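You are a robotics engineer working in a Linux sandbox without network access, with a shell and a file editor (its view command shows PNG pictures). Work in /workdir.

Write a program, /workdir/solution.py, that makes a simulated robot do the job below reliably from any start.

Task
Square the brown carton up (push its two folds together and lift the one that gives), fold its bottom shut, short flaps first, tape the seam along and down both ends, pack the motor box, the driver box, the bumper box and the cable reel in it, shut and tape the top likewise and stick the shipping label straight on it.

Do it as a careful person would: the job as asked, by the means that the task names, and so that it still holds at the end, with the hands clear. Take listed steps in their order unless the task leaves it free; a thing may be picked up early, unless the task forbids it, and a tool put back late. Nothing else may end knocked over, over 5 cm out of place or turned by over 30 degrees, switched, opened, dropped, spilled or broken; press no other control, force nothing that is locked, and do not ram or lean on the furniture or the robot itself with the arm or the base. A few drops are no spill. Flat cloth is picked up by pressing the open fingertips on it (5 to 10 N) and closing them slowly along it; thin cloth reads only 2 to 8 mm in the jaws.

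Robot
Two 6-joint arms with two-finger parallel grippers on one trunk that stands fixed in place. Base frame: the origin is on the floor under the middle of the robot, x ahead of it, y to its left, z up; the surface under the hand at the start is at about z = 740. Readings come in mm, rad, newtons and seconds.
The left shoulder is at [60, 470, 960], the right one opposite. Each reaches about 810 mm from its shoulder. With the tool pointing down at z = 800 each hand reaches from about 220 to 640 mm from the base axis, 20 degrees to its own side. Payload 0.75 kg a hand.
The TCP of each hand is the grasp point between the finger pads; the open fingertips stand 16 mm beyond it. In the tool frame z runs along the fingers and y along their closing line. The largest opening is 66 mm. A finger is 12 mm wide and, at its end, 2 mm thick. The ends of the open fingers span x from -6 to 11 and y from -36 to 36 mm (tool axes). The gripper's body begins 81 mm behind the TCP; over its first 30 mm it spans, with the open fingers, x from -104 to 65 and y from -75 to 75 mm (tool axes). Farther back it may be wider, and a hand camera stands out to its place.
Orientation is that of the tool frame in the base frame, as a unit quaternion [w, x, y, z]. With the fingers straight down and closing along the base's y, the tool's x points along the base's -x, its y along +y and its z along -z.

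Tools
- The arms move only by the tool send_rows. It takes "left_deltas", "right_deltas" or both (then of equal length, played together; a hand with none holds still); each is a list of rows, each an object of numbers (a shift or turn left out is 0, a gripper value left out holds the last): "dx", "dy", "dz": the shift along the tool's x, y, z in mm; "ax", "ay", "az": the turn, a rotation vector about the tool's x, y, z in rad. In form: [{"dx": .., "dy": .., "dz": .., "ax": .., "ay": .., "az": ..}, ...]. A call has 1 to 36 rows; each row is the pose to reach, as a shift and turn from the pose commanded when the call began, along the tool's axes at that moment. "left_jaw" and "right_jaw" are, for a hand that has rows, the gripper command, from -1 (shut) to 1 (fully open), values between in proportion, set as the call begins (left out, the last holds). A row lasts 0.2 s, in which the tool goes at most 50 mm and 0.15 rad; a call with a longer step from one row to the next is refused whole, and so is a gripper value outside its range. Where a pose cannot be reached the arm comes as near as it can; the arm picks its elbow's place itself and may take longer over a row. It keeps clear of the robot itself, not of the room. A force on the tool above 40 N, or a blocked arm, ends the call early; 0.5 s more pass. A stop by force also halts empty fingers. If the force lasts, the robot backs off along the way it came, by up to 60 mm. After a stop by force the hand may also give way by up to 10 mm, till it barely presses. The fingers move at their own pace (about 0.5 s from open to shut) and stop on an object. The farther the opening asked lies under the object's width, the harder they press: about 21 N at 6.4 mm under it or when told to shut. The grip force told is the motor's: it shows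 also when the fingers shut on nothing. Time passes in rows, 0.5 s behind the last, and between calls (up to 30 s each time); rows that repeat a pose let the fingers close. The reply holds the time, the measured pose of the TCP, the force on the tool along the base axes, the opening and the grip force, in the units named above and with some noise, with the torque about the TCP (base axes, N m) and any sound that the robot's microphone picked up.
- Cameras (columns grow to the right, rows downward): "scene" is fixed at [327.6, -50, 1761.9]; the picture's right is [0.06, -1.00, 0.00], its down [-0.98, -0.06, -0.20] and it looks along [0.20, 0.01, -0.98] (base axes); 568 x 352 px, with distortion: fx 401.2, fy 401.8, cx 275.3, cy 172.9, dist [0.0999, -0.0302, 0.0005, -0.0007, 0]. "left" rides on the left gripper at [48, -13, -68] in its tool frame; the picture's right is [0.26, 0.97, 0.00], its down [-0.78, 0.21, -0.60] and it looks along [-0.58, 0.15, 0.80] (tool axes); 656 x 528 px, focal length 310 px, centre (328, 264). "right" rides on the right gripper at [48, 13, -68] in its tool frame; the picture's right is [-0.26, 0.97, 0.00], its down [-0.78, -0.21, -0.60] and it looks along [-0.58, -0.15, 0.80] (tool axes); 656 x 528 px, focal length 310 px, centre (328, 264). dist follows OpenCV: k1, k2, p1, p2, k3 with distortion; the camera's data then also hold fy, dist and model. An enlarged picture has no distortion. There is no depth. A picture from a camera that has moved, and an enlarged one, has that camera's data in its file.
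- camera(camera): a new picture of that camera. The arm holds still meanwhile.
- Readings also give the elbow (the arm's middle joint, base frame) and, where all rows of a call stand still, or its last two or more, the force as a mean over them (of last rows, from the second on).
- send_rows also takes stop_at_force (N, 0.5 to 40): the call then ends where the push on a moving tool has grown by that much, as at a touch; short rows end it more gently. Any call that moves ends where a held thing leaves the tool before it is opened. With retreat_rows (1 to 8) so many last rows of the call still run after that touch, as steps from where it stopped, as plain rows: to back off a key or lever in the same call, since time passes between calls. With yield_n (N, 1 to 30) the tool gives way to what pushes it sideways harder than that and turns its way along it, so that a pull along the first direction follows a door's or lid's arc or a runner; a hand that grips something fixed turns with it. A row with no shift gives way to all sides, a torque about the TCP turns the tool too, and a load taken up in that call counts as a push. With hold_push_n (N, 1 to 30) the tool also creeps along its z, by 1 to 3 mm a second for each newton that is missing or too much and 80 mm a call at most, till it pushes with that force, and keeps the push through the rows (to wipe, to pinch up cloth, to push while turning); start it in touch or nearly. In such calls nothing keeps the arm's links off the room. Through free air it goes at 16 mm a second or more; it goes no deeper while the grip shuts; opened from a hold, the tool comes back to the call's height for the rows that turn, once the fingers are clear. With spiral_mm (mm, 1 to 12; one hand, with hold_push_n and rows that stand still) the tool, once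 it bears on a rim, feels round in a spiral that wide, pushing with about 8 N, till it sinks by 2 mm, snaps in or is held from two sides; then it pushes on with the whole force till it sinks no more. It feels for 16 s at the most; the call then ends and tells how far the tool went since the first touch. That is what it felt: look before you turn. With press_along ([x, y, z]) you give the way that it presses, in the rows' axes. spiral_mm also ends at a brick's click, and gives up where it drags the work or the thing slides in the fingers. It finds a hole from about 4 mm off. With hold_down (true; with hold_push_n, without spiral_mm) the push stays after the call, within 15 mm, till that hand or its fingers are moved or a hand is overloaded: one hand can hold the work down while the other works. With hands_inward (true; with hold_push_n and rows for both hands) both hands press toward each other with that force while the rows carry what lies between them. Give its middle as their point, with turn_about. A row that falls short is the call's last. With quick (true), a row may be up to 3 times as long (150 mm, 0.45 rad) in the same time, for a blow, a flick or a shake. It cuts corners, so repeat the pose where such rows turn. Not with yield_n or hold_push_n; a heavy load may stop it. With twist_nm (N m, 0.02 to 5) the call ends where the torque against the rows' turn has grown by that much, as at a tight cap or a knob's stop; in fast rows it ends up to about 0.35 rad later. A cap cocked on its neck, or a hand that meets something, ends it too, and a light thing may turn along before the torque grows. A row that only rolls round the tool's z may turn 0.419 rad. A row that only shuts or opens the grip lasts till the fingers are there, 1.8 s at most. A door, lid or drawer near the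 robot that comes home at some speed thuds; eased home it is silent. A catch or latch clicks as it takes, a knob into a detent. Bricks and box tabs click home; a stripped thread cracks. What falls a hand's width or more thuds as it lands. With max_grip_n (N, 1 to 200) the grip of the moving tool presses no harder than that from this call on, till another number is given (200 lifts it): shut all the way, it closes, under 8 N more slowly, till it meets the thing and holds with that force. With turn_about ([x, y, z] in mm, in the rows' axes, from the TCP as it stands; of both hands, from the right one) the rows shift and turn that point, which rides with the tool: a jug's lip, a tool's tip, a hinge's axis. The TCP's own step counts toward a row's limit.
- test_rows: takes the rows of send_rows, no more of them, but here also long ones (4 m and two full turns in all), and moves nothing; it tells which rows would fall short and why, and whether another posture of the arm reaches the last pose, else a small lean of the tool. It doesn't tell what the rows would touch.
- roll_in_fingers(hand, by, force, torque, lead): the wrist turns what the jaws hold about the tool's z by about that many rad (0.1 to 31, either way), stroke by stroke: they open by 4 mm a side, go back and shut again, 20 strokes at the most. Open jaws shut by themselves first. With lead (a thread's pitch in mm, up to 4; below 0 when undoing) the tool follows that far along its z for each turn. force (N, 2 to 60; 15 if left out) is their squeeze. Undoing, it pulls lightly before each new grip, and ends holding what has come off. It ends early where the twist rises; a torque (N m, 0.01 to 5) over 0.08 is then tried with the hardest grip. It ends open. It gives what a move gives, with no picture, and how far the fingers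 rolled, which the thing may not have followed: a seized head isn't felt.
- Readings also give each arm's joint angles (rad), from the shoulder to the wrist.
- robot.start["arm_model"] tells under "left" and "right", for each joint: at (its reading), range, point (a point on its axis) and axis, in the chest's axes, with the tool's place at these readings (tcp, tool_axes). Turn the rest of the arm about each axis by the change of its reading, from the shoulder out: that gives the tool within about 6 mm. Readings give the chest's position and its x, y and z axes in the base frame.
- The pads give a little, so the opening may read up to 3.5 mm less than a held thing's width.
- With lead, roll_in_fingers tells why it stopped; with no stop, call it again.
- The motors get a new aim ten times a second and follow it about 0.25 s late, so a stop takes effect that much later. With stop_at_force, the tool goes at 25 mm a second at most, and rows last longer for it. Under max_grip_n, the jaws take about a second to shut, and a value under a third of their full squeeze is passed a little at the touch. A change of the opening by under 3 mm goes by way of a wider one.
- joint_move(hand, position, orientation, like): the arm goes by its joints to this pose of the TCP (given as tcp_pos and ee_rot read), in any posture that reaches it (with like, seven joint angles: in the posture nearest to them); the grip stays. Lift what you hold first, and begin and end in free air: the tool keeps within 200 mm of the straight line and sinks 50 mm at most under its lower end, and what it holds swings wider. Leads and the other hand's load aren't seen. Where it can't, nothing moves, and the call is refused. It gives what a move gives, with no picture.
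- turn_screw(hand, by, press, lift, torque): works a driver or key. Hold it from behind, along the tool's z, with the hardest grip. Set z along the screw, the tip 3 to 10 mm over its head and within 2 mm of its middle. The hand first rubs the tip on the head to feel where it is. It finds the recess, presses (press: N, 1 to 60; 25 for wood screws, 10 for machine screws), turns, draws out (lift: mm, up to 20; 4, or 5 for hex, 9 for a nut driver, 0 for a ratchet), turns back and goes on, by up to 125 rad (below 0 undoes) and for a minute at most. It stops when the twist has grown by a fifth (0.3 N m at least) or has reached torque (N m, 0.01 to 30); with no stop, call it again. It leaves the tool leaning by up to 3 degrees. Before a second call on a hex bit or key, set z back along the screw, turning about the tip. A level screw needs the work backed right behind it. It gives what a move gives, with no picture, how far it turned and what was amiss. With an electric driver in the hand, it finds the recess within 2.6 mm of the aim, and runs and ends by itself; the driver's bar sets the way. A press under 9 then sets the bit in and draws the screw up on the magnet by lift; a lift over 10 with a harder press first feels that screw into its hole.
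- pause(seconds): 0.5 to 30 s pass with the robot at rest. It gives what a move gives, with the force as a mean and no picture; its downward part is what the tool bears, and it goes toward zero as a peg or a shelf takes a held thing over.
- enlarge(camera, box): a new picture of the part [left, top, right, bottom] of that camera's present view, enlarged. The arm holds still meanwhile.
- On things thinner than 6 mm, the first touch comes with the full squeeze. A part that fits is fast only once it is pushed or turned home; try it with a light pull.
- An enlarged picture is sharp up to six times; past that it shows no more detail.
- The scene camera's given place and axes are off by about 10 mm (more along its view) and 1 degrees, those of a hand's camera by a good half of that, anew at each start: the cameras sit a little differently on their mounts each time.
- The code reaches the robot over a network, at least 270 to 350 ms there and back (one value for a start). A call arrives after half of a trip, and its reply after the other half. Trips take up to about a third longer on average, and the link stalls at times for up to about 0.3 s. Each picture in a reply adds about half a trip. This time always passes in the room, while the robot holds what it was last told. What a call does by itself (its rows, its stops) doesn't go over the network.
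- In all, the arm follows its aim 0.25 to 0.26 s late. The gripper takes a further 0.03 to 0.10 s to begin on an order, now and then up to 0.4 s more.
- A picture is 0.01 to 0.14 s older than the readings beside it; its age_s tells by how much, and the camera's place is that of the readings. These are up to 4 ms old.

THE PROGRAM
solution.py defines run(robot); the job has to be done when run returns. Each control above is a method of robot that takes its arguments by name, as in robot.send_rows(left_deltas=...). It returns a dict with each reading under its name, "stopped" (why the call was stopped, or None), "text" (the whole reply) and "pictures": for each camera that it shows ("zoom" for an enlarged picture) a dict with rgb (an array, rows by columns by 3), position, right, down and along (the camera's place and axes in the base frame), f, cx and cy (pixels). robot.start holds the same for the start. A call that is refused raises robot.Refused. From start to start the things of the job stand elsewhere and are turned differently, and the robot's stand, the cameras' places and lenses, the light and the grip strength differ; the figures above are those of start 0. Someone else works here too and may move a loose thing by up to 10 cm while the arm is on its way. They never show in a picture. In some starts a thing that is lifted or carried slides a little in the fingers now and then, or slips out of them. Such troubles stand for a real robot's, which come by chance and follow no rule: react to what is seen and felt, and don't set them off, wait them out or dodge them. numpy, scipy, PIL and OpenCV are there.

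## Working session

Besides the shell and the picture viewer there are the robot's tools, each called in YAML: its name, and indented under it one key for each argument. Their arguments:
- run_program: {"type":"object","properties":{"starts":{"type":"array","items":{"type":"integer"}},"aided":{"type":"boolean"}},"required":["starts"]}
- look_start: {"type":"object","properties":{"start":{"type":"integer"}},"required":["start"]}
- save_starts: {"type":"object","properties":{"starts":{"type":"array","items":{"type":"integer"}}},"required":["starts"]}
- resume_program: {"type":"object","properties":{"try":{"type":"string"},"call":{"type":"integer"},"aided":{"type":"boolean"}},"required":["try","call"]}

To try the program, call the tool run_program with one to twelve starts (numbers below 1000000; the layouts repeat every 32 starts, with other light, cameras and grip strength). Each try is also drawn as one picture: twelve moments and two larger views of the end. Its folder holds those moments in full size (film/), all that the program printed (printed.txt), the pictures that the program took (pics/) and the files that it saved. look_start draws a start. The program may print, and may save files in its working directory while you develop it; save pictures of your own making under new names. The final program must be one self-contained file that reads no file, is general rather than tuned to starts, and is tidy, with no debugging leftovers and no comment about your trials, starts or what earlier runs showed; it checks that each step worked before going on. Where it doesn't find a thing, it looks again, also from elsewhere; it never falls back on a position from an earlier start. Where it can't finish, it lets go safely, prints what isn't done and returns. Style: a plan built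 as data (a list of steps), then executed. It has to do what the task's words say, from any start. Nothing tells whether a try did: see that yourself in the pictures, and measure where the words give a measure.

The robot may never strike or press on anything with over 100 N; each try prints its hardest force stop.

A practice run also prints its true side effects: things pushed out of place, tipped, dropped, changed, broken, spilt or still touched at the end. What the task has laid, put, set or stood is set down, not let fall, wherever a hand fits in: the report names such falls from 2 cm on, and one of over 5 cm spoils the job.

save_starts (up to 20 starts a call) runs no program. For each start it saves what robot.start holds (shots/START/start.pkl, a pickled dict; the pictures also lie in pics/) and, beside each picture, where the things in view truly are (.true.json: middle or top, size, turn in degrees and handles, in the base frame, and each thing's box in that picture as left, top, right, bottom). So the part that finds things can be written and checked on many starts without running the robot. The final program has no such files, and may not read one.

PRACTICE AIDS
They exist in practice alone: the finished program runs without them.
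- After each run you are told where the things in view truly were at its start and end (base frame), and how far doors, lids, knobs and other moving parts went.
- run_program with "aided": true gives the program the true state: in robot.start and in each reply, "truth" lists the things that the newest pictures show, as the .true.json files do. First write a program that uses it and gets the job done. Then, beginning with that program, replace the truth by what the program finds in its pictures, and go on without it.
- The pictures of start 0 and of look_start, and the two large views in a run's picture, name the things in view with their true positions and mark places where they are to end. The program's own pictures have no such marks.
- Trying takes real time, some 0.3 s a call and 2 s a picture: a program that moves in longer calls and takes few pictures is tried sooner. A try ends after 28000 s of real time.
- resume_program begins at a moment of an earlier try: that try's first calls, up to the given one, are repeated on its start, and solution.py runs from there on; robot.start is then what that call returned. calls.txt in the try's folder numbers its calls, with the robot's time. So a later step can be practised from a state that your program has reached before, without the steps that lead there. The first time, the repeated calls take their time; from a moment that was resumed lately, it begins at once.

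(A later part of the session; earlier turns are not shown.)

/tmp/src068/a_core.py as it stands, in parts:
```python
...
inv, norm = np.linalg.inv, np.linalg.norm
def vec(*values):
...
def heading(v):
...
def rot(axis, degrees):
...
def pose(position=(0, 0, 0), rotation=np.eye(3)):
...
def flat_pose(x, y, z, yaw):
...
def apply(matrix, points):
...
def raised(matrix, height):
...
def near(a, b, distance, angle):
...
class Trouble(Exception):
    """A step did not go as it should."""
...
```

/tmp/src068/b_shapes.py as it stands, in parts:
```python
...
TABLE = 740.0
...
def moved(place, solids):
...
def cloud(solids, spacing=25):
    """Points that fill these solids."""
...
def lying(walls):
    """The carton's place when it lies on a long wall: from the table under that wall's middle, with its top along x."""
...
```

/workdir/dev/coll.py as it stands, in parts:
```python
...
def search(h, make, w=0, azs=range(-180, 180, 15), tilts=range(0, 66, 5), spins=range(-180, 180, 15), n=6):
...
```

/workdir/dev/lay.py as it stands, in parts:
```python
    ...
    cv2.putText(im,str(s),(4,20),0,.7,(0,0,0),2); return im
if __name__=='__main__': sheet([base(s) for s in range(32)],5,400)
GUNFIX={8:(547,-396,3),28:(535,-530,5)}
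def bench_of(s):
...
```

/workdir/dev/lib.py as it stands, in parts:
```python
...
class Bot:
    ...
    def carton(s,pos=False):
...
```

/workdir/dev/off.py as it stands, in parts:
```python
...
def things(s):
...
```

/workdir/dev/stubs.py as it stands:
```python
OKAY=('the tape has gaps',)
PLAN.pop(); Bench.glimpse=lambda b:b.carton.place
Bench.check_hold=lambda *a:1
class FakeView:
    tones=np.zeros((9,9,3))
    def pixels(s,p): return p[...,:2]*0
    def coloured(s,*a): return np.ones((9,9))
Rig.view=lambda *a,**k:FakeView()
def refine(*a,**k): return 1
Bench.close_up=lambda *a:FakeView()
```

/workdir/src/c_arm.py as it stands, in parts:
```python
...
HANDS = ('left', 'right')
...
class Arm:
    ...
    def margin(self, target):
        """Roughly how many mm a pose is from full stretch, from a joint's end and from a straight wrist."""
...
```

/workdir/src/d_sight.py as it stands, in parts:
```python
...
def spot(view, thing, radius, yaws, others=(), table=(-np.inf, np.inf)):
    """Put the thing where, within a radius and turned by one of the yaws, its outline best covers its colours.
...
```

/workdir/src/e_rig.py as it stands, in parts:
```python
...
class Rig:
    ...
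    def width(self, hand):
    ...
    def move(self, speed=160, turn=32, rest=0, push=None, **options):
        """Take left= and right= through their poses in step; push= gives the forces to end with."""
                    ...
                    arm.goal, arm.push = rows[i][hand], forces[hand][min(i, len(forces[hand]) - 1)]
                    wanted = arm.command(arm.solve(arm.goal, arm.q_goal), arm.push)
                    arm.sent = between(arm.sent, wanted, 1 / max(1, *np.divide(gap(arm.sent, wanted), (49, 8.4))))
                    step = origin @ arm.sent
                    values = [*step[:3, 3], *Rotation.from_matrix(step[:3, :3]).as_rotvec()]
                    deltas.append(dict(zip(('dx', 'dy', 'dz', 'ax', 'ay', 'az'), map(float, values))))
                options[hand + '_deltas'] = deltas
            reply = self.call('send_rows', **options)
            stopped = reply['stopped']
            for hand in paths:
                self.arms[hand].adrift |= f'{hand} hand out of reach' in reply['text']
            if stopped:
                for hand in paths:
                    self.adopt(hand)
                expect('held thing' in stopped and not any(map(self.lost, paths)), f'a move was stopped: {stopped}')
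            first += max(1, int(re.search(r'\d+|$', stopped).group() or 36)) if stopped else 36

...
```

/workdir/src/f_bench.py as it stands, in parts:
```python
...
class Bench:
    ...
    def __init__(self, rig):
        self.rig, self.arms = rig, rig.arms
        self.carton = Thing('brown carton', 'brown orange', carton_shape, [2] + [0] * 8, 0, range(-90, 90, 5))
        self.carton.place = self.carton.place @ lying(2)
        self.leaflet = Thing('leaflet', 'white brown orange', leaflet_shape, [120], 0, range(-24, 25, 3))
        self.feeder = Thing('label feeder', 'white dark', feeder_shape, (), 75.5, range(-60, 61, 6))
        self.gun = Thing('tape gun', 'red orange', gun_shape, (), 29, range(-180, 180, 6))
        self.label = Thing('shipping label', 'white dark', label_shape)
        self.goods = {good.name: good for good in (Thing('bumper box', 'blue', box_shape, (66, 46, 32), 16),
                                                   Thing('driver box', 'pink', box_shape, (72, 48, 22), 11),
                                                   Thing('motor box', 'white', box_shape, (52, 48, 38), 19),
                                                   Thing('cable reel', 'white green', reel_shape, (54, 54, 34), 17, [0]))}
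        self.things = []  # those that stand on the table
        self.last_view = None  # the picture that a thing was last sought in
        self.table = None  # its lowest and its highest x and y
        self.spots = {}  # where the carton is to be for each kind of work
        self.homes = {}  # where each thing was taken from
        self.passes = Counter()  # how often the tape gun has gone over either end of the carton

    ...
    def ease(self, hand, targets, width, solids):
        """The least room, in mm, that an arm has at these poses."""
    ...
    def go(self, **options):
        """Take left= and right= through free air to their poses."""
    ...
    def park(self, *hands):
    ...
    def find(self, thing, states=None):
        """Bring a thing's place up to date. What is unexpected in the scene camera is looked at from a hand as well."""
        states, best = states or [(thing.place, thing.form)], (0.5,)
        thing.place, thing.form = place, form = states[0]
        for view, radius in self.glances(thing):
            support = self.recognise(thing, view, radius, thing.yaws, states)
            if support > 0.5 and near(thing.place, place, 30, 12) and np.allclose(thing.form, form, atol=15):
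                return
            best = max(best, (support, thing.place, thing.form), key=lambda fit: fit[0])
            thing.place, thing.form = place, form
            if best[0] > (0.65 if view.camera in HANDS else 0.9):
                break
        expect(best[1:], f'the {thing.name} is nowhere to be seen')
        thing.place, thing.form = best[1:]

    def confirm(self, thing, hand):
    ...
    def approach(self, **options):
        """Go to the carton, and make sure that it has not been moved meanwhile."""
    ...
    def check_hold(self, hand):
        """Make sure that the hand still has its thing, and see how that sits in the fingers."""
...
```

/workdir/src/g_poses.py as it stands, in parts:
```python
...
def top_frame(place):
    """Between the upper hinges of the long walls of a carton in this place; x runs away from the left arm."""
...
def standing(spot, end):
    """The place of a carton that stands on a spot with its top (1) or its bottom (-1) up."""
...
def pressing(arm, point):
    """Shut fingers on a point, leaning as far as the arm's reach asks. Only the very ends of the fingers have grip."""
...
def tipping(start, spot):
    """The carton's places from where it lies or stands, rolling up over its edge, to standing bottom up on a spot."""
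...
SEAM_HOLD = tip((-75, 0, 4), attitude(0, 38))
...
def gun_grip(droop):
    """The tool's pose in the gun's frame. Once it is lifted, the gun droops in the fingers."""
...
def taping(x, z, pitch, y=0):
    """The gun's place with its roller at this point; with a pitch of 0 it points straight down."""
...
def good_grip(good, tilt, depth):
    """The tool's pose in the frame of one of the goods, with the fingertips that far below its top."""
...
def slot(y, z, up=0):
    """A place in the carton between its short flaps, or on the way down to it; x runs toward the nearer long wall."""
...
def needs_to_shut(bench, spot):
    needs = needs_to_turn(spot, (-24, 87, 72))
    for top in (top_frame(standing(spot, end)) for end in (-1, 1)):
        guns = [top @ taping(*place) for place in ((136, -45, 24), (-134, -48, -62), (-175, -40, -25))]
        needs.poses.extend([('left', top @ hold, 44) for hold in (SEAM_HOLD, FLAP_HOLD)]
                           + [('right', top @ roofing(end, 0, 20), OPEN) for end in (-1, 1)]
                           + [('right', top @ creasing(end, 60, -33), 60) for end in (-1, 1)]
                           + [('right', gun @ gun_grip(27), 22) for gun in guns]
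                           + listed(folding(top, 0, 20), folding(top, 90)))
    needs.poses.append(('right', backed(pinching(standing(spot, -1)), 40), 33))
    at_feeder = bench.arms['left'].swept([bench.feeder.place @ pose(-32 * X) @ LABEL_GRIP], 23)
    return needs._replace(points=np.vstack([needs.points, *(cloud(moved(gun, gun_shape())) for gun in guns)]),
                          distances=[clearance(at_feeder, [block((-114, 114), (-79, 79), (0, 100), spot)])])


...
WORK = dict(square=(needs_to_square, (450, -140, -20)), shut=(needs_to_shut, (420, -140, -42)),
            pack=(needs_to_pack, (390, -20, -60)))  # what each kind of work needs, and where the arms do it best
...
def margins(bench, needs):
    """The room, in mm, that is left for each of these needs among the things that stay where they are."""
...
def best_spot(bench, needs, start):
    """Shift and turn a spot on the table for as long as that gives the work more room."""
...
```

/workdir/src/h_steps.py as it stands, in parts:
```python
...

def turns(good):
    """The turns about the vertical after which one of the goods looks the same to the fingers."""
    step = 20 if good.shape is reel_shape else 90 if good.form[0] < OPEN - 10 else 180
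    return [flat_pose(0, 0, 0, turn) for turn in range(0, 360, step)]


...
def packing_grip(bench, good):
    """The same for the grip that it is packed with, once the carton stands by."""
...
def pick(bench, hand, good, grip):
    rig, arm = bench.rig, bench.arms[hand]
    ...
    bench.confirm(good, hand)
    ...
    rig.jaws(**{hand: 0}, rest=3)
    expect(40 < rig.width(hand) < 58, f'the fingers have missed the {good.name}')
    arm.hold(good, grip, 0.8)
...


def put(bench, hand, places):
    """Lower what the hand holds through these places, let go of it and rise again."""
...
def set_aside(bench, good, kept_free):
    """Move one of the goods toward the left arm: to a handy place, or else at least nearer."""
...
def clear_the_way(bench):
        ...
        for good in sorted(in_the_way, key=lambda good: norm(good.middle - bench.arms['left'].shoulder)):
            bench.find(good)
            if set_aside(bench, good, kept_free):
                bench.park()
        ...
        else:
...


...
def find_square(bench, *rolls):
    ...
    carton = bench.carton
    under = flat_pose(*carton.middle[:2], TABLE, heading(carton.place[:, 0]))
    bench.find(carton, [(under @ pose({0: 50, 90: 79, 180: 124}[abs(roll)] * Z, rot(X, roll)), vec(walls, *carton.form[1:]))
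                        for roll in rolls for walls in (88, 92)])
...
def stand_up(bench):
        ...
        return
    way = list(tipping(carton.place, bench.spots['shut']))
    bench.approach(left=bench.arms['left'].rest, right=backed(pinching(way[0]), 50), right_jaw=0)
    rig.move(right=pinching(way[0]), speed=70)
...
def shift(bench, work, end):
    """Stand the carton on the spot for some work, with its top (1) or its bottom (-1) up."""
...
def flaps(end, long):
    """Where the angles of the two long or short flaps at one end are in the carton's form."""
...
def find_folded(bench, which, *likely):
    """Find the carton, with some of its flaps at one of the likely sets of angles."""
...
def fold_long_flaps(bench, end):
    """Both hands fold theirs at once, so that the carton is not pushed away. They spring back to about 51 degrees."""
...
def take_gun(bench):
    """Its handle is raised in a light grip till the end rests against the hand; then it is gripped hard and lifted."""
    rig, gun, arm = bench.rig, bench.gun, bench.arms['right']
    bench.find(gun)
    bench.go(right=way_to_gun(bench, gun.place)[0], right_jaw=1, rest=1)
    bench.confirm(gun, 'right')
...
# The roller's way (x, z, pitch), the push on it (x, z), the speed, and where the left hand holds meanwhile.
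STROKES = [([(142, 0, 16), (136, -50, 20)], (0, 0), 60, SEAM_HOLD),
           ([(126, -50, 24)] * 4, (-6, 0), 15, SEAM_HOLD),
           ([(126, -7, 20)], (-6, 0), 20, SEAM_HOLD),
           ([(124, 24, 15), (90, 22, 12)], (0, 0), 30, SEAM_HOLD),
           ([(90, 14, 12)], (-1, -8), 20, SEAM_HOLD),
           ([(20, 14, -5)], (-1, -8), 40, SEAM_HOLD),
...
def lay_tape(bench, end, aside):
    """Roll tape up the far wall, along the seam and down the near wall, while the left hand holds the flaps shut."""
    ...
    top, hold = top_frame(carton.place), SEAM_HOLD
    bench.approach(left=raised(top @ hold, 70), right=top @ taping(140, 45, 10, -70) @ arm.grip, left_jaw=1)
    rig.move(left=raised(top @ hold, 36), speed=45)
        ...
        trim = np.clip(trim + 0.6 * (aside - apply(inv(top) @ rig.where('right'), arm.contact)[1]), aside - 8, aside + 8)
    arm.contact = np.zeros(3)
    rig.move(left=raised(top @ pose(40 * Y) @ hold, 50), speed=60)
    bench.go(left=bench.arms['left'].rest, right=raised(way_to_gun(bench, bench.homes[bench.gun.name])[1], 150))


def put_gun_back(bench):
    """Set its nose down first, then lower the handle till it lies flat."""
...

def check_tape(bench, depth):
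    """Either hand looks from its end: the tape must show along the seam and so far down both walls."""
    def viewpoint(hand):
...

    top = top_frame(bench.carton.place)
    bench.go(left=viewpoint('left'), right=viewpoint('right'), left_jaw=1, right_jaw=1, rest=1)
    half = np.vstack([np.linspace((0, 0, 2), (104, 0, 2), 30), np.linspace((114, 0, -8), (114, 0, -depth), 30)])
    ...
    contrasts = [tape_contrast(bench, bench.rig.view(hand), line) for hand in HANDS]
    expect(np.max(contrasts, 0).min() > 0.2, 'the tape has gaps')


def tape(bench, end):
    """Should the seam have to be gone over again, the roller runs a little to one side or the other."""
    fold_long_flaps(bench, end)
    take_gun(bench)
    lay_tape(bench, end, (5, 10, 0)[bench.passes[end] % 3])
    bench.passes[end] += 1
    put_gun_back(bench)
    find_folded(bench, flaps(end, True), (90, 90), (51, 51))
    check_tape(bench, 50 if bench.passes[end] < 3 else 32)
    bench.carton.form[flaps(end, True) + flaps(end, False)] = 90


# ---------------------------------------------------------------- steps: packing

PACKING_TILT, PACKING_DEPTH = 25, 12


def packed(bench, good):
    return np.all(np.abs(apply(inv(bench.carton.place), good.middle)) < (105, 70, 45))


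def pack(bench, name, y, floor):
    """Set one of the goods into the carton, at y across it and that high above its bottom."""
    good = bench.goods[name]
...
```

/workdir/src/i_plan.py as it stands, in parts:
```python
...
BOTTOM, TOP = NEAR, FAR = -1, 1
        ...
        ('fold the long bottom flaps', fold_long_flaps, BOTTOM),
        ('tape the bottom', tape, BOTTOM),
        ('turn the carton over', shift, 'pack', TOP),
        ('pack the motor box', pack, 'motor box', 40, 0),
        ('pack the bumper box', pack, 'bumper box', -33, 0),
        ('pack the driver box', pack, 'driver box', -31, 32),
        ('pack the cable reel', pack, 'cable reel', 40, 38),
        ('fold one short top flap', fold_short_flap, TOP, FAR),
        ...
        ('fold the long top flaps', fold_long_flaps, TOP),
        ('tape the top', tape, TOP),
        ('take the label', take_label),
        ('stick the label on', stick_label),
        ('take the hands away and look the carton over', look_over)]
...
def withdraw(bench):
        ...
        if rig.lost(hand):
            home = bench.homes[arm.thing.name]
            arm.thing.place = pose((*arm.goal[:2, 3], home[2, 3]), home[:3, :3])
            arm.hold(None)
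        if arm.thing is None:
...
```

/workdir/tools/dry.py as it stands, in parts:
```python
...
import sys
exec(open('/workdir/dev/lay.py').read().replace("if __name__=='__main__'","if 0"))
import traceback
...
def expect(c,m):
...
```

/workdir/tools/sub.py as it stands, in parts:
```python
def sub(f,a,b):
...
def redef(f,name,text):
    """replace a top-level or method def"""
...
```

```bash
cd /workdir && python3 - <<'E'
exec(open('tools/sub.py').read())
sub('e','''            stopped = reply['stopped']
            for hand in paths:
                self.arms[hand].adrift |= f'{hand} hand out of reach' in reply['text']
            if stopped:
''','''            stopped = reply['stopped'] or re.search('out of reach|$', reply['text']).group()
            if stopped:
''')
E
grep -h "STOPPED" runs/0[67]*/log.txt | sed 's/^ *STOPPED [0-9]* //' | sed 's/row [0-9]*/row N/; s/:[0-9]* / /' | cut -c1-200 | sort | uniq -c | sort -rn | head -20; python3 tools/tape.py 074 13 3 48 85 | cut -c1-220
```

```text
     62 fold_short_flap stopped in row N (right hand): the held thing left the tool; the commanded pose is now the measured one
      8 put_gun_back stopped in row N (right hand): the arm was blocked; the commanded pose is now the measured one
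      3 lay_tape stopped in row N (left hand): the held thing left the tool; the commanded pose is now the measured one
      2 take_gun stopped in row N (right hand): the held thing left the tool; the commanded pose is now the measured one
      2 square_up stopped in row N (right hand): the force on the tool passed its limit at 56 N (the readings are from after the stop); the commanded pose is now the measured one
      1 square_up stopped in row N (right hand): the force on the tool passed its limit at 47 N (the readings are from after the stop); the commanded pose is now the measured one
      1 square_up stopped in row N (right hand): the force on the tool passed its limit at 40 N (the readings are from after the stop); the commanded pose is now the measured one
      1 put_gun_back stopped in row N (right hand): the held thing left the tool; the commanded pose is now the measured one
      1 lay_tape stopped in row N (right hand): the held thing left the tool; the commanded pose is now the measured one
      1 lay_tape stopped in row N (right hand): the arm was blocked; the commanded pose is now the measured one
      1 lay_tape stopped in row N (left hand): the arm was blocked; the commanded pose is now the measured one
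13.8 0,1,-3|
13.8 1,0,-4|-2,-1,-2|RR-6,0,-2|-1,1,0|R-4,0,4|RR-1,0,2|R9,-1,1|RR9,1,2|R0,0,-2|R7,1,1|7,0,-2|R7,-1,-3|-2,-2,-2|S-1,1,4|-1,-1,-2|
13.17 -1,1,-3|
13.17 1,0,-4|R-4,-2,-2|RRS-8,0,-2|0,-1,-1|R-2,0,2|RR0,0,2|R8,0,3|RR9,1,2|R0,-1,-3|R5,-1,1|5,-3,-4|RRS4,-2,0|0,-2,-1|S0,1,2|0,-2,-3|
3.8 1,1,-4|
3.8 -1,-1,0|0,-3,-2|RR-3,-2,6|0,1,-1|R-2,0,1|RR1,-1,0|R8,-2,1|RR9,1,0|-1,0,0|R5,-1,1|R5,-3,-3|R6,-3,-3|-1,-1,-1|S0,1,3|-2,-2,-2|
3.17 1,1,-3|
3.17 0,-1,-4|R-3,-1,0|RRS-5,-2,-1|0,0,-2|R-3,0,1|RR1,-1,1|R8,0,2|RR8,1,1|0,0,-3|R4,-2,0|R4,-1,0|RRS5,-1,2|2,-1,-2|S0,1,3|-2,-2,-4|
48.8 -1,0,0|
48.8 2,0,-1|0,-2,-14|RR-7,-8,2|1,1,-2|R-4,1,1|RR0,-2,0|R7,-1,-1|RR5,-1,-2|1,0,-2|R2,-4,3|R3,-5,-2|R3,-4,-1|-1,1,-3|S1,0,3|2,-1,-2|FAIL the tape has gaps
48.8 0,2,-2|
48.8 1,0,-1|-1,-5,-23|RR-8,-12,-1|1,-3,13|R0,0,3|RRR4,21,-5|18,26,-2|FAIL the roller has left its FAIL it found no way there; FAIL it found no way there; FAIL it found no way there;
85.8 0,1,-1|
85.8 -1,1,5|-1,-2,-3|RR-2,-4,2|1,0,0|R-2,1,1|RR0,-1,0|R8,-1,-1|RR9,-2,-1|0,-1,-2|R1,-3,1|R1,-4,-1|R1,-3,-1|2,0,-2|S0,0,2|0,-1,-2|FAIL the tape has gaps
85.8 0,1,-2|
85.8 -1,1,-1|0,-2,-3|RR-3,-6,-2|2,0,-1|R-3,0,1|RR-1,-1,0|R8,-1,-1|RR10,-1,-1|R0,0,0|R1,-2,1|R2,-3,-1|R4,-4,-2|2,-1,0|S0,0,1|0,0,0|FAIL a move was stopped: sto FAIL the tape gun is nowhere FAIL the tape gun is nowhere FAI
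```

```bash
cd /workdir && cat > /tmp/m.py <<'E'
exec(open('/workdir/dev/lay.py').read().replace("if __name__=='__main__'","if 0"))
for s in (16,0,3,6,8,21,25):
    b=bench_of(s); spot=best_spot(b,*WORK['shut']); a=b.arms['right']; n=needs_to_shut(b,spot); m=margins(b,n)
    o=f'{s} {spot[:2,3]} {heading(spot[:,0]):.0f} worst {[(int(i),int(m[i])) for i in np.argsort(m)[:5]]}'
    for end in (-1,1):
        top=top_frame(standing(spot,end))
        o+=' | '+' '.join('/'.join(f'{a.margin(top@taping(x,z,p,5)@gun_grip(27)):.0f}' for p in ps) for x,z,ps in ((142,0,(16,8)),(136,-50,(20,12)),(126,-50,(24,14)),(126,-7,(20,12)),(124,24,(15,10))))
    print(o)
print([ (i+6,h,np.round(apply(inv(spot),t[:3,3])).tolist()) for i,(h,t,w) in enumerate(n.poses)])
E
python3 /tmp/m.py
```

```text
16 [ 444. -122.] -42 worst [(3, 11), (5, 20), (11, 20), (7, 21), (24, 28)] | 14/30 29/47 27/48 18/33 14/23 | 44/63 52/73 48/74 46/65 47/58
0 [ 444. -110.] -44 worst [(4, 13), (3, 13), (11, 21), (7, 27), (24, 29)] | 21/35 37/53 35/54 25/39 19/27 | 51/68 60/75 56/77 53/70 53/63
3 [ 444. -110.] -44 worst [(3, 13), (11, 21), (7, 27), (24, 29), (17, 30)] | 21/35 37/53 35/54 25/39 19/27 | 51/68 60/75 56/77 53/70 53/63
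6 [ 444. -122.] -42 worst [(3, 11), (1, 16), (11, 20), (7, 21), (0, 22)] | 14/30 29/47 27/48 18/33 14/23 | 44/63 52/73 48/74 46/65 47/58
8 [ 444. -110.] -42 worst [(3, 11), (5, 14), (7, 20), (11, 28), (16, 28)] | 12/28 28/45 25/46 16/31 11/20 | 42/60 50/71 46/71 44/62 45/55
21 [ 444. -110.] -44 worst [(3, 13), (5, 14), (11, 21), (7, 27), (24, 29)] | 21/35 37/53 35/54 25/39 19/27 | 51/68 60/75 56/77 53/70 53/63
25 [ 444. -110.] -44 worst [(3, 13), (5, 14), (11, 21), (7, 27), (24, 29)] | 21/35 37/53 35/54 25/39 19/27 | 51/68 60/75 56/77 53/70 53/63
[(6, 'left', [-143.0, -5.0, 91.0]), (7, 'right', [145.0, 2.0, 93.0]), (8, 'left', [-143.0, -29.0, 94.0]), (9, 'right', [144.0, -22.0, 98.0]), (10, 'left', [-85.0, 0.0, 189.0]), (11, 'left', [-36.0, 66.0, 185.0]), (12, 'right', [-152.0, 10.0, 283.0]), (13, 'right', [152.0, 10.0, 283.0]), (14, 'right', [-84.0, 14.0, 150.0]), (15, 'right', [84.0, 14.0, 150.0]), (16, 'right', [240.0, 7.0, 276.0]), (17, 'right', [-275.0, 7.0, 238.0]), (18, 'right', [-219.0, 7.0, 308.0]), (19, 'left', [-50.0, 106.0, 245.0]), (20, 'right', [-33.0, -114.0, 242.0]), (21, 'left', [-50.0, 19.0, 189.0]), (22, 'right', [-33.0, -27.0, 186.0]), (23, 'left', [-85.0, 0.0, 115.0]), (24, 'left', [-36.0, 66.0, 111.0]), (25, 'right', [-152.0, 10.0, 209.0]), (26, 'right', [152.0, 10.0, 209.0]), (27, 'right', [-84.0, 14.0, 76.0]), (28, 'right', [84.0, 14.0, 76.0]), (29, 'right', [240.0, 7.0, 202.0]), (30, 'right', [-275.0, 7.0, 164.0]), (31, 'right', [-219.0, 7.0, 234.0]), (32, 'left', [-50.0, 106.0, 171.0]), (33, 'right', [-33.0, -114.0, 168.0]), (34, 'left', [-50.0, 19.0, 115.0]), (35, 'right', [-33.0, -27.0, 112.0]), (36, 'right', [-21.0, -77.0, 270.0])]
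```

```bash
cd /workdir && cat > tools/drift.py <<'E'
# drift.py RUN : carton relative to the 'shut' spot at the start of steps
exec(open('/workdir/dev/off.py').read())
for R in sorted(glob.glob(f'/workdir/runs/{sys.argv[1]}_start*')):
    try: M={k:pickle.loads(v) for k,v in pickle.load(open(R+'/marks.pkl','rb')).items()}
    except Exception: continue
    o=R.split('start')[-1]
    for k in (5,6,7,8,9,10,15,16,17,18):
        if k in M:
            d=inv(top_frame(standing(M[k]['bench']['spots']['pack' if k==10 else 'shut'],1)))@top_frame(M[k]['things']['brown carton'][0]); o+=f' {k}:%d,%d,%d'%tuple(np.round((*d[:2,3],heading(d[:,0]))))
    print(o)
E
python3 tools/drift.py 074
```

```text
118 5:2,1,0 6:3,0,-1 7:1,4,1 8:2,9,6 9:3,8,-1 10:0,-1,0 15:-3,6,0 16:7,5,-1 17:8,5,2
124 5:0,2,0 6:1,-2,0 7:-2,1,1 8:-1,5,7 9:-1,12,6 10:3,-2,1 15:-10,1,-1 16:-3,-2,-2 17:-1,-4,1 18:3,4,-2
13 5:2,0,0 6:9,-3,1 7:6,0,2 8:9,2,8 9:2,0,1 10:4,1,-1 15:-6,-1,-1 16:1,-5,-2 17:1,-7,-1 18:1,-7,-1
150 5:7,-3,0 6:10,-2,-1 7:14,2,1 8:13,3,6 9:7,10,-1 10:5,-3,-1 15:-2,-1,0 16:1,-6,-1 17:1,-8,0
20 5:4,-1,-1 6:10,-2,0 7:12,1,0 8:12,1,4 9:11,1,3 10:3,-3,0 15:-4,0,-1 16:-3,-3,-2 17:-4,-4,-2 18:11,-3,-4
23 5:4,0,0 6:9,-3,2 7:7,1,3 8:10,3,7 9:9,16,5 10:3,-5,1 15:-8,-1,-1 16:-5,-5,-2 17:-5,-7,0
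3 5:1,-1,0 6:6,-3,1 7:3,1,1 8:5,2,5 9:5,5,5 10:3,-2,0 15:-6,0,-1 16:-1,-3,-2 17:-1,-4,-1 18:-1,-4,-1
48 5:2,1,0 6:5,-3,1 7:3,5,1 8:7,7,7
70 5:2,0,0 6:10,-5,1 7:9,1,2 8:10,5,6
85 5:1,-1,-1 6:5,-2,1 7:9,1,0 8:13,2,6
96 5:2,2,-1 6:4,1,0 7:-2,4,1 8:0,9,5 9:1,10,5 10:1,0,1 15:-4,1,-1 16:6,-2,-2 17:5,0,0 18:5,0,0
```

```bash
cd /workdir && python3 - <<'E'
exec(open('tools/sub.py').read())
sub('h','''STROKES = [([(142, 0, 16), (136, -50, 20)], (0, 0), 60, SEAM_HOLD),
           ([(126, -50, 24)] * 4, (-6, 0), 15, SEAM_HOLD),
           ([(126, -7, 20)], (-6, 0), 20, SEAM_HOLD),
           ([(124, 24, 15), (90, 22, 12)], (0, 0), 30, SEAM_HOLD),
           ([(90, 14, 12)], (-1, -8), 20, SEAM_HOLD),''','''STROKES = [([(142, 0, 6), (136, -50, 12)], (0, 0), 60, SEAM_HOLD),
           ([(126, -50, 14)] * 4, (-6, 0), 15, SEAM_HOLD),
           ([(126, -7, 10)], (-6, 0), 20, SEAM_HOLD),
           ([(124, 24, 5), (90, 22, 7)], (0, 0), 30, SEAM_HOLD),
           ([(90, 14, 7)], (-1, -8), 20, SEAM_HOLD),''')
sub('h',"taping(140, 45, 10, -70)","taping(140, 45, 6, -70)")
sub('g',"((136, -45, 24), (-134, -48, -62), (-175, -40, -25))","((136, -50, 14), (124, 24, 5), (-134, -48, -62), (-175, -40, -25))")
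sub('h',"    way = list(tipping(carton.place, bench.spots['shut']))\n","    way = list(tipping(carton.place, bench.spots['shut'] @ flat_pose(-4, -2, 0, -3)))  # folding will nudge it back\n")
E
(python3 tools/dry.py $(seq 0 15) > /tmp/d1.txt 2>&1 &) ; python3 tools/dry.py $(seq 16 31) > /tmp/d2.txt 2>&1; sleep 20; cat /tmp/d1.txt /tmp/d2.txt | cut -c1-250
```

```text
Traceback (most recent call last):
  File "/workdir/tools/dry.py", line 66, in <module>
    try: step(b,*a)
         ~~~~^^^^^^
  File "/workdir/src/h_steps.py", line 531, in tape
    check_tape(bench, 50 if bench.passes[end] < 3 else 32)
    ~~~~~~~~~~^^^^^^^^^^^^^^^^^^^^^^^^^^^^^^^^^^^^^^^^^^^^
  File "/workdir/src/h_steps.py", line 519, in check_tape
    contrasts = [tape_contrast(bench, bench.rig.view(hand), line) for hand in HANDS]
                 ~~~~~~~~~~~~~^^^^^^^^^^^^^^^^^^^^^^^^^^^^^^^^^^^
  File "/workdir/src/h_steps.py", line 500, in tape_contrast
    carton, facing = copy(bench.carton), bench.arms[view.camera].side * line[:, 0] < 110
                                                    ^^^^^^^^^^^
AttributeError: 'FakeView' object has no attribute 'camera'
Traceback (most recent call last):
  File "/workdir/tools/dry.py", line 66, in <module>
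    try: step(b,*a)
         ~~~~^^^^^^
  File "/workdir/src/h_steps.py", line 531, in tape
    check_tape(bench, 50 if bench.passes[end] < 3 else 32)
    ~~~~~~~~~~^^^^^^^^^^^^^^^^^^^^^^^^^^^^^^^^^^^^^^^^^^^^
  File "/workdir/src/h_steps.py", line 519, in check_tape
    contrasts = [tape_contrast(bench, bench.rig.view(hand), line) for hand in HANDS]
                 ~~~~~~~~~~~~~^^^^^^^^^^^^^^^^^^^^^^^^^^^^^^^^^^^
  File "/workdir/src/h_steps.py", line 500, in tape_contrast
    carton, facing = copy(bench.carton), bench.arms[view.camera].side * line[:, 0] < 110
                                                    ^^^^^^^^^^^
AttributeError: 'FakeView' object has no attribute 'camera'
```

```bash
cd /workdir && sed -i "s/^    tones=np.zeros((9,9,3))/    tones=np.zeros((9,9,3)); camera='left'/" dev/stubs.py && (python3 tools/dry.py 0 13 17 19 20 16 6 $(seq 24 31) > /tmp/d1.txt 2>&1 &) ; ls runs/074_start85 runs/074_start85/film; grep -n "STOPPED" -B6 -A12 runs/074_start85/log.txt | cut -c1-190 | sed -n 1,60p | tail -32; grep -l "STOPPED.*\(take_gun\|put_gun\|lay_tape\).*right hand): the held" runs/*/log.txt
```

```text
runs/074_start85:
calls.txt
film
film.png
log.txt
marks.pkl
pics
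printed.txt
shots.pkl
solution.py

runs/074_start85/film:
00_0s.png
01_31s.png
02_66s.png
03_103s.png
04_153s.png
05_226s.png
06_290s.png
07_402s.png
08_563s.png
09_699s.png
10_752s.png
11_809s.png
192-  [151 t=348] fold_short_flap:1565 |r [386,-39,893] e[4.6,-3.5,2.3] F[0,-3,2] w24
193-  [153 t=359] fold_short_flap:1567 |r [389,-43,907] e[0.2,-0.4,8.7] F[-1,-1,-3] w50
194-  [154 t=361] fold_short_flap:1568 |r [392,-45,993] e[0.9,-0.1,9.2] F[0,0,-4] w50
195-  [155 t=367] fold_short_flap:1569 |r [251,-580,1080] e[0.8,-0.5,-0.2] F[4,-2,3] w50
196-   PIC 56 n=157 scene find_folded:1548
197-   SEEN scene 0.82 brown carton [451,-116,864] h-44 [88,90,0,92,0,0,0,0,0]
198-== 7 fold the long bottom flaps call 157 t=368
199-   PIC 57 n=158 scene find_folded:1548
200-   SEEN scene 0.88 brown carton [451,-116,864] h-44 [88,90,1,92,0,0,0,0,0]
201-   PIC 58 n=159 scene find_square:1452
202-   SEEN scene 0.89 brown carton [451,-116,864] h-44 [88,90,1,92,0,0,0,0,0]
203-  [160 t=378] fold_long_flaps:1587 |l [489,-5,1008] e[-2.3,-3.6,3.3] F[7,-7,1] w0 |r [345,-179,1001] e[0.1,-0.2,-1.1] F[0,-1,3] w0
--
333-   HEARD 252 rip
334-  [252 t=623] lay_tape:1673 |l [470,-39,931] e[-2.9,0.2,6.5] F[2,-2,20] w20 |r [264,69,980] e[0.5,-5.2,-2.4] F[-5,6,-2] w22
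335-  [253 t=624] lay_tape:1673 |l [471,-39,932] e[-1.4,-0.2,7.2] F[-4,3,18] w20 |r [260,79,978] e[1.0,-2.4,-0.5] F[1,-11,-4] w22
336-   HEARD 254 snap
337-  [254 t=627] lay_tape:1673 |l [471,-39,931] e[-1.3,-0.3,6.0] F[-6,3,16] w20 |r [326,24,1146] e[-0.3,0.1,1.0] F[-3,-6,-9] w22
338-  [255 t=630] lay_tape:1678 |l [499,-8,977] e[1.1,0.1,1.6] F[-2,2,-3] w20
339:   STOPPED 256 lay_tape:1679 stopped in row 36 (right hand): the held thing left the tool; the commanded pose is now the measured one
340-  [256 t=639] lay_tape:1679 |l [249,579,1080] e[0.0,0.0,0.0] F[-1,-1,0] w20 |r [509,-557,920] e[0.0,0.0,0.0] F[-2,1,0] w0
341-FAILED a move was stopped: stopped in row 36 (right hand): the held thing left the tool; the commanded pose is now the measured one
342-  [257 t=641] withdraw:1843 |l [249,579,1080] e[-0.1,0.6,0.0] F[1,1,1] w45
343-  [258 t=642] withdraw:1843 |r [509,-557,920] e[0.3,-0.2,0.1] F[0,0,0] w25
344-  [259 t=644] withdraw:1844 |l [252,581,1124] e[3.3,2.4,-0.8] F[-2,-1,-4] w45 |r [502,-559,968] e[0.7,2.8,5.7] F[-1,1,-3] w25
345-  [260 t=645] withdraw:1850 |l [254,582,1080] e[3.0,1.7,-0.1] F[4,1,2] w45
346-  [262 t=652] withdraw:1850 |r [250,-579,1083] e[-0.2,1.1,3.1] F[4,-2,3] w25
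347-== 8 tape the bottom call 263 t=653
348-   PIC 80 n=264 scene find_folded:1548
349-   SEEN scene 0.60 brown carton [462,-110,864] h-39 [88,90,88,90,88,0,0,0,0]
350-   PIC 81 n=265 scene find_square:1452
351-   SEEN scene 0.60 brown carton [462,-110,864] h-39 [88,90,88,90,88,0,0,0,0]
runs/067_start38/log.txt
runs/068_start70/log.txt
runs/068_start85/log.txt
runs/074_start85/log.txt
```

```bash
cd /workdir && for r in 067_start38 068_start70 068_start85; do echo "--$r"; grep -n "STOPPED.*\(take_gun\|put_gun\|lay_tape\).*right hand): the held" -B2 -A24 runs/$r/log.txt | grep "STOPPED\|take_gun\|put_gun\|tape gun" | grep -v PIC| cut -c1-150 | head -7; done; grep -h "slipped" runs/0[5-7]*/log.txt | sort | uniq -c; grep -h "HOLD" runs/074*/log.txt runs/068*/log.txt | grep -v gun | awk '{print $2,$3}' | sort -k2 -n | tail -8; ls runs | grep "start7$"
```

```text
--067_start38
397:   STOPPED 311 put_gun_back:1622 stopped in row 26 (right hand): the held thing left the tool; the commanded pose is now the measured one
399-  [311 t=829] put_gun_back:1622 |r [357,-658,969] e[0.0,0.0,0.0] F[1,-1,-3] w0
--068_start70
323-  [254 t=654] take_gun:1565 |r [318,-671,767] e[0.2,1.2,-0.5] F[-1,0,2] w66
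324-  [255 t=659] take_gun:1566 |r [319,-670,766] e[1.2,1.8,-1.4] F[0,-2,2] w22
325:   STOPPED 256 take_gun:1570 stopped in row 13 (right hand): the held thing left the tool; the commanded pose is now the measured one
326-  [256 t=663] take_gun:1570 |r [325,-675,866] e[0.0,0.0,0.0] F[1,-1,3] w0
--068_start85
456-  [348 t=854] take_gun:1565 |r [507,-558,767] e[-0.4,0.4,-0.2] F[-4,1,2] w66
457-  [349 t=859] take_gun:1566 |r [511,-558,768] e[3.7,0.3,0.8] F[-2,-1,3] w22
458:   STOPPED 350 take_gun:1570 stopped in row 17 (right hand): the held thing left the tool; the commanded pose is now the measured one
459-  [350 t=864] take_gun:1570 |r [512,-558,897] e[0.0,0.0,0.0] F[-1,0,0] w4
466-== 19 take the tape gun again call 356 t=877
468-   SEEN scene 0.57 tape gun [545,-585,769] ERR [49.7,22.2,0.0] yaw 2 tilt 0
469-  [358 t=882] take_gun:1562 |r [625,-611,847] e[-3.1,2.1,0.6] F[-12,2,0] w66
      1 FAILED the motor box has slipped out of the fingers
[1.0,-0.3,-2.5] 1.9deg
[-2.7,-0.2,-1.6] 2.0deg
[-3.0,0.8,-3.3] 2.1deg
[2.0,1.6,-2.5] 2.1deg
[1.7,-0.2,0.8] 2.2deg
[0.5,-0.6,1.2] 2.7deg
[0.0,-1.2,6.7] 2.8deg
[-3.7,-0.3,3.4] 7.2deg
051_start7
058_start7
```

View /workdir/runs/074_start85/film/11_809s.png

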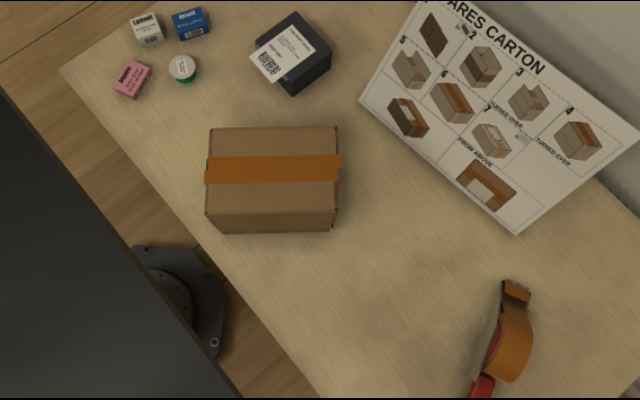

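```bash
cd /workdir && cat /tmp/d1.txt | cut -c1-250; python3 - <<'E'
exec(open('tools/sub.py').read())
redef('b','Thing','''
def resting(height, roll=0, pitch=0, form=()):
    """One way that a thing can lie: its place, from the table under it, and its form."""
    return pose(height * Z, rot(Y, -pitch) @ rot(X, roll)), vec(*form)


def box_rests(length, width, height):
    return [resting(height / 2, form=(length, width, height)), resting(width / 2, form=(length, height, width))]


GUN_RESTS = [resting(29), resting(59.3, 90, 7), resting(53.7, -90, 21), resting(27, 180)]
REEL_RESTS = [resting(17, form=(54, 54, 34)), resting(27, 90, form=(54, 54, 34))]


class Thing:
    """Something on the table: its colours, its shape, the ways it can lie (the usual one first) and how it was last seen."""

    def __init__(self, name, colours, shape, rests, yaws=range(-90, 90, 10)):
        self.name, self.colours, self.shape, self.rests, self.yaws = name, colours.split(), shape, rests, yaws
        self.place, self.form = pose((500, 0, TABLE)) @ rests[0][0], rests[0][1]
        self.fallen = False

    @property
    def middle(self):
        return self.place[:3, 3]

    @property
    def under(self):
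        return flat_pose(*self.middle[:2], TABLE, heading(self.place[:, 0]))

    def solids(self):
        return moved(self.place, self.shape(*self.form))

    def states(self):
        """The places and forms that it may have, but for shifts and turns on the table."""
        return [(self.under @ place, form) for place, form in self.rests] if self.fallen else [(self.place, self.form)]
''')
sub('f','''        self.carton = Thing('brown carton', 'brown orange', carton_shape, [2] + [0] * 8, 0, range(-90, 90, 5))
        self.carton.place = self.carton.place @ lying(2)
        self.leaflet = Thing('leaflet', 'white brown orange', leaflet_shape, [120], 0, range(-24, 25, 3))
        self.feeder = Thing('label feeder', 'white dark', feeder_shape, (), 75.5, range(-60, 61, 6))
        self.gun = Thing('tape gun', 'red orange', gun_shape, (), 29, range(-180, 180, 6))
        self.label = Thing('shipping label', 'white dark', label_shape)
        self.goods = {good.name: good for good in (Thing('bumper box', 'blue', box_shape, (66, 46, 32), 16),
                                                   Thing('driver box', 'pink', box_shape, (72, 48, 22), 11),
                                                   Thing('motor box', 'white', box_shape, (52, 48, 38), 19),
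                                                   Thing('cable reel', 'white green', reel_shape, (54, 54, 34), 17, [0]))}
''','''        self.carton = Thing('brown carton', 'brown orange', carton_shape, [(lying(2), vec(2, *[0] * 8))], range(-90, 90, 5))
        self.leaflet = Thing('leaflet', 'white brown orange', leaflet_shape, [resting(0, form=[120])], range(-24, 25, 3))
        self.feeder = Thing('label feeder', 'white dark', feeder_shape, [resting(75.5)], range(-60, 61, 6))
        self.gun = Thing('tape gun', 'red orange', gun_shape, GUN_RESTS, range(-180, 180, 6))
        self.label = Thing('shipping label', 'white dark', label_shape, [resting(0)])
        self.goods = {good.name: good for good in (Thing('bumper box', 'blue', box_shape, box_rests(66, 46, 32)),
                                                   Thing('driver box', 'pink', box_shape, box_rests(72, 48, 22)),
                                                   Thing('motor box', 'white', box_shape, box_rests(52, 48, 38)),
                                                   Thing('cable reel', 'white green', reel_shape, REEL_RESTS))}
''')
sub('f','''        states, best = states or [(thing.place, thing.form)], (0.5,)
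''','''        states, best = states or thing.states(), (0.5,)
''')
sub('f','''np.allclose(thing.form, form, atol=15):
                return
''','''np.allclose(thing.form, form, atol=15):
                best = support, thing.place, thing.form
                break
''')
sub('f','''        thing.place, thing.form = best[1:]
''','''        thing.place, thing.form, thing.fallen = *best[1:], False
''')
sub('h','''    under = flat_pose(*carton.middle[:2], TABLE, heading(carton.place[:, 0]))
    bench.find(carton, [(under @ pose(''','''    bench.find(carton, [(carton.under @ pose(''')
sub('h',"expect(40 < rig.width(hand) < 58, f'the fingers","expect(good.form[1] - 8 < rig.width(hand) < 58, f'the fingers")
sub('h','''def turns(good):''','''def find_flat(bench, thing):
    """Find a thing. If it stands on edge after a fall, a fingertip nudges it over."""
    bench.find(thing)
    if abs(thing.place[2, 2]) < 0.5:
        high = thing.middle + 0.65 * (thing.middle[2] - TABLE) * Z
        ways = {hand: [pressing(arm, high + out * thing.place[:3, 2]) for out in (58, -30)] for hand, arm in bench.arms.items()}
        hand = max(HANDS, key=lambda hand: bench.ease(hand, ways[hand], 0, bench.solids(thing)))
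        bench.go(**{hand: raised(ways[hand][0], 40), hand + '_jaw': -1})
        bench.rig.move(**{hand: ways[hand]}, speed=35, rest=3)
        thing.place, thing.fallen = pose(-50 * thing.place[:3, 2]) @ thing.place, True
        bench.park(hand)
        bench.find(thing)
    expect(thing.place[2, 2] > 0.5, f'the {thing.name} lies on the wrong side')


def turns(good):''')
sub('h','''            bench.find(good)
            if set_aside(bench, good, kept_free):''','''            find_flat(bench, good)
            if set_aside(bench, good, kept_free):''')
sub('h','''    bench.find(gun)
    bench.go(right=way_to_gun''','''    find_flat(bench, gun)
    bench.go(right=way_to_gun''')
sub('h','''    arm.contact = np.zeros(3)
    rig.move(left=raised(top @ pose(40 * Y) @ hold, 50), speed=60)
''','''    arm.contact = np.zeros(3)
    bench.passes[end] += 1
    rig.move(left=raised(top @ pose(40 * Y) @ hold, 50), speed=60)
''')
sub('h','''def check_tape(bench, depth):
    """Either hand looks from its end: the tape must show along the seam and so far down both walls."""''','''def taped(bench, end):
    """Either hand looks from its end: the tape must show along the seam and well down both walls."""''')
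sub('h','''    top = top_frame(bench.carton.place)
    bench.go(left=viewpoint''','''    find_folded(bench, flaps(end, True), (90, 90), (51, 51))
    top, depth = top_frame(bench.carton.place), 50 if bench.passes[end] < 3 else 32
    bench.go(left=viewpoint''')
sub('h','''    expect(np.max(contrasts, 0).min() > 0.2, 'the tape has gaps')
''','''    return np.max(contrasts, 0).min() > 0.2
''')
redef('h','tape','''
def tape(bench, end):
    """Should the seam have to be gone over again, the roller runs a little to one side or the other."""
    if not (bench.passes[end] and taped(bench, end)):
        fold_long_flaps(bench, end)
        take_gun(bench)
        lay_tape(bench, end, (5, 10, 0)[bench.passes[end] % 3])
        put_gun_back(bench)
        expect(taped(bench, end), 'the tape has gaps')
    bench.carton.form[flaps(end, True) + flaps(end, False)] = 90


def tidy_gun(bench):
    def at_home():
        bench.park('right')
        find_flat(bench, bench.gun)
        return near(bench.gun.place, bench.homes[bench.gun.name], 30, 18)

    if not at_home():
        take_gun(bench)
        put_gun_back(bench)
        expect(at_home(), 'the tape gun is not back in its place')
''')
redef('h','pack','''
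def pack(bench, name, y):
    """Set one of the goods into the carton, at y across it and on top of what is there."""
    good = bench.goods[name]
    shift(bench, 'pack', 1)
    bench.find(good)
    if not packed(bench, good):
        find_flat(bench, good)
        grip, room = packing_grip(bench, good)
        if room < 0:
            set_aside(bench, good, cloud(bench.carton.solids()))
            raise Trouble(f'the {name} lay where the left hand could not take it')
        top, turn = top_frame(bench.carton.place), good_grip(good, PACKING_TILT, PACKING_DEPTH) @ inv(grip)
        floor = max(other.form[2] * (norm((other.middle - apply(top, y * Y))[:2]) < 48) for other in bench.goods.values())
        places = [top @ slot(y, floor + good.form[2] / 2, up) @ turn
                  for up in (185 - floor, 140 - floor, 95 - floor, 1 if floor else 12)]
        bench.park('right')
        pick(bench, 'left', good, grip)
        bench.approach(left=places[0] @ grip)
        bench.check_hold('left')
        put(bench, 'left', places)
        bench.park('left')
        bench.find(good)
        expect(packed(bench, good), f'the {name} is not in the carton')
    bench.things.remove(good)
''')
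sub('i',"'motor box', 40, 0)","'motor box', 40)"); sub('i',"'bumper box', -33, 0)","'bumper box', -33)"); sub('i',"'driver box', -31, 32)","'driver box', -31)"); sub('i',"'cable reel', 40, 38)","'cable reel', 40)")
sub('i',"""        ('tape the bottom', tape, BOTTOM),
""","""        ('tape the bottom', tape, BOTTOM),
        ('leave the tape gun in its place', tidy_gun),
""")
sub('i',"""        ('tape the top', tape, TOP),
""","""        ('tape the top', tape, TOP),
        ('leave the tape gun in its place again', tidy_gun),
""")
sub('i','''            home = bench.homes[arm.thing.name]
            arm.thing.place = pose((*arm.goal[:2, 3], home[2, 3]), home[:3, :3])
''','''            arm.thing.place, arm.thing.fallen = arm.goal @ inv(arm.grip), True
''')
E
grep -n "Thing(" dev/*.py tools/*.py | head -3
```

```text
0 t=886 n=264 [[450, -110, -42], [444, 46, -56]] 
13 t=842 n=255 [[444, -110, -43], [438, 46, -56]] 
```

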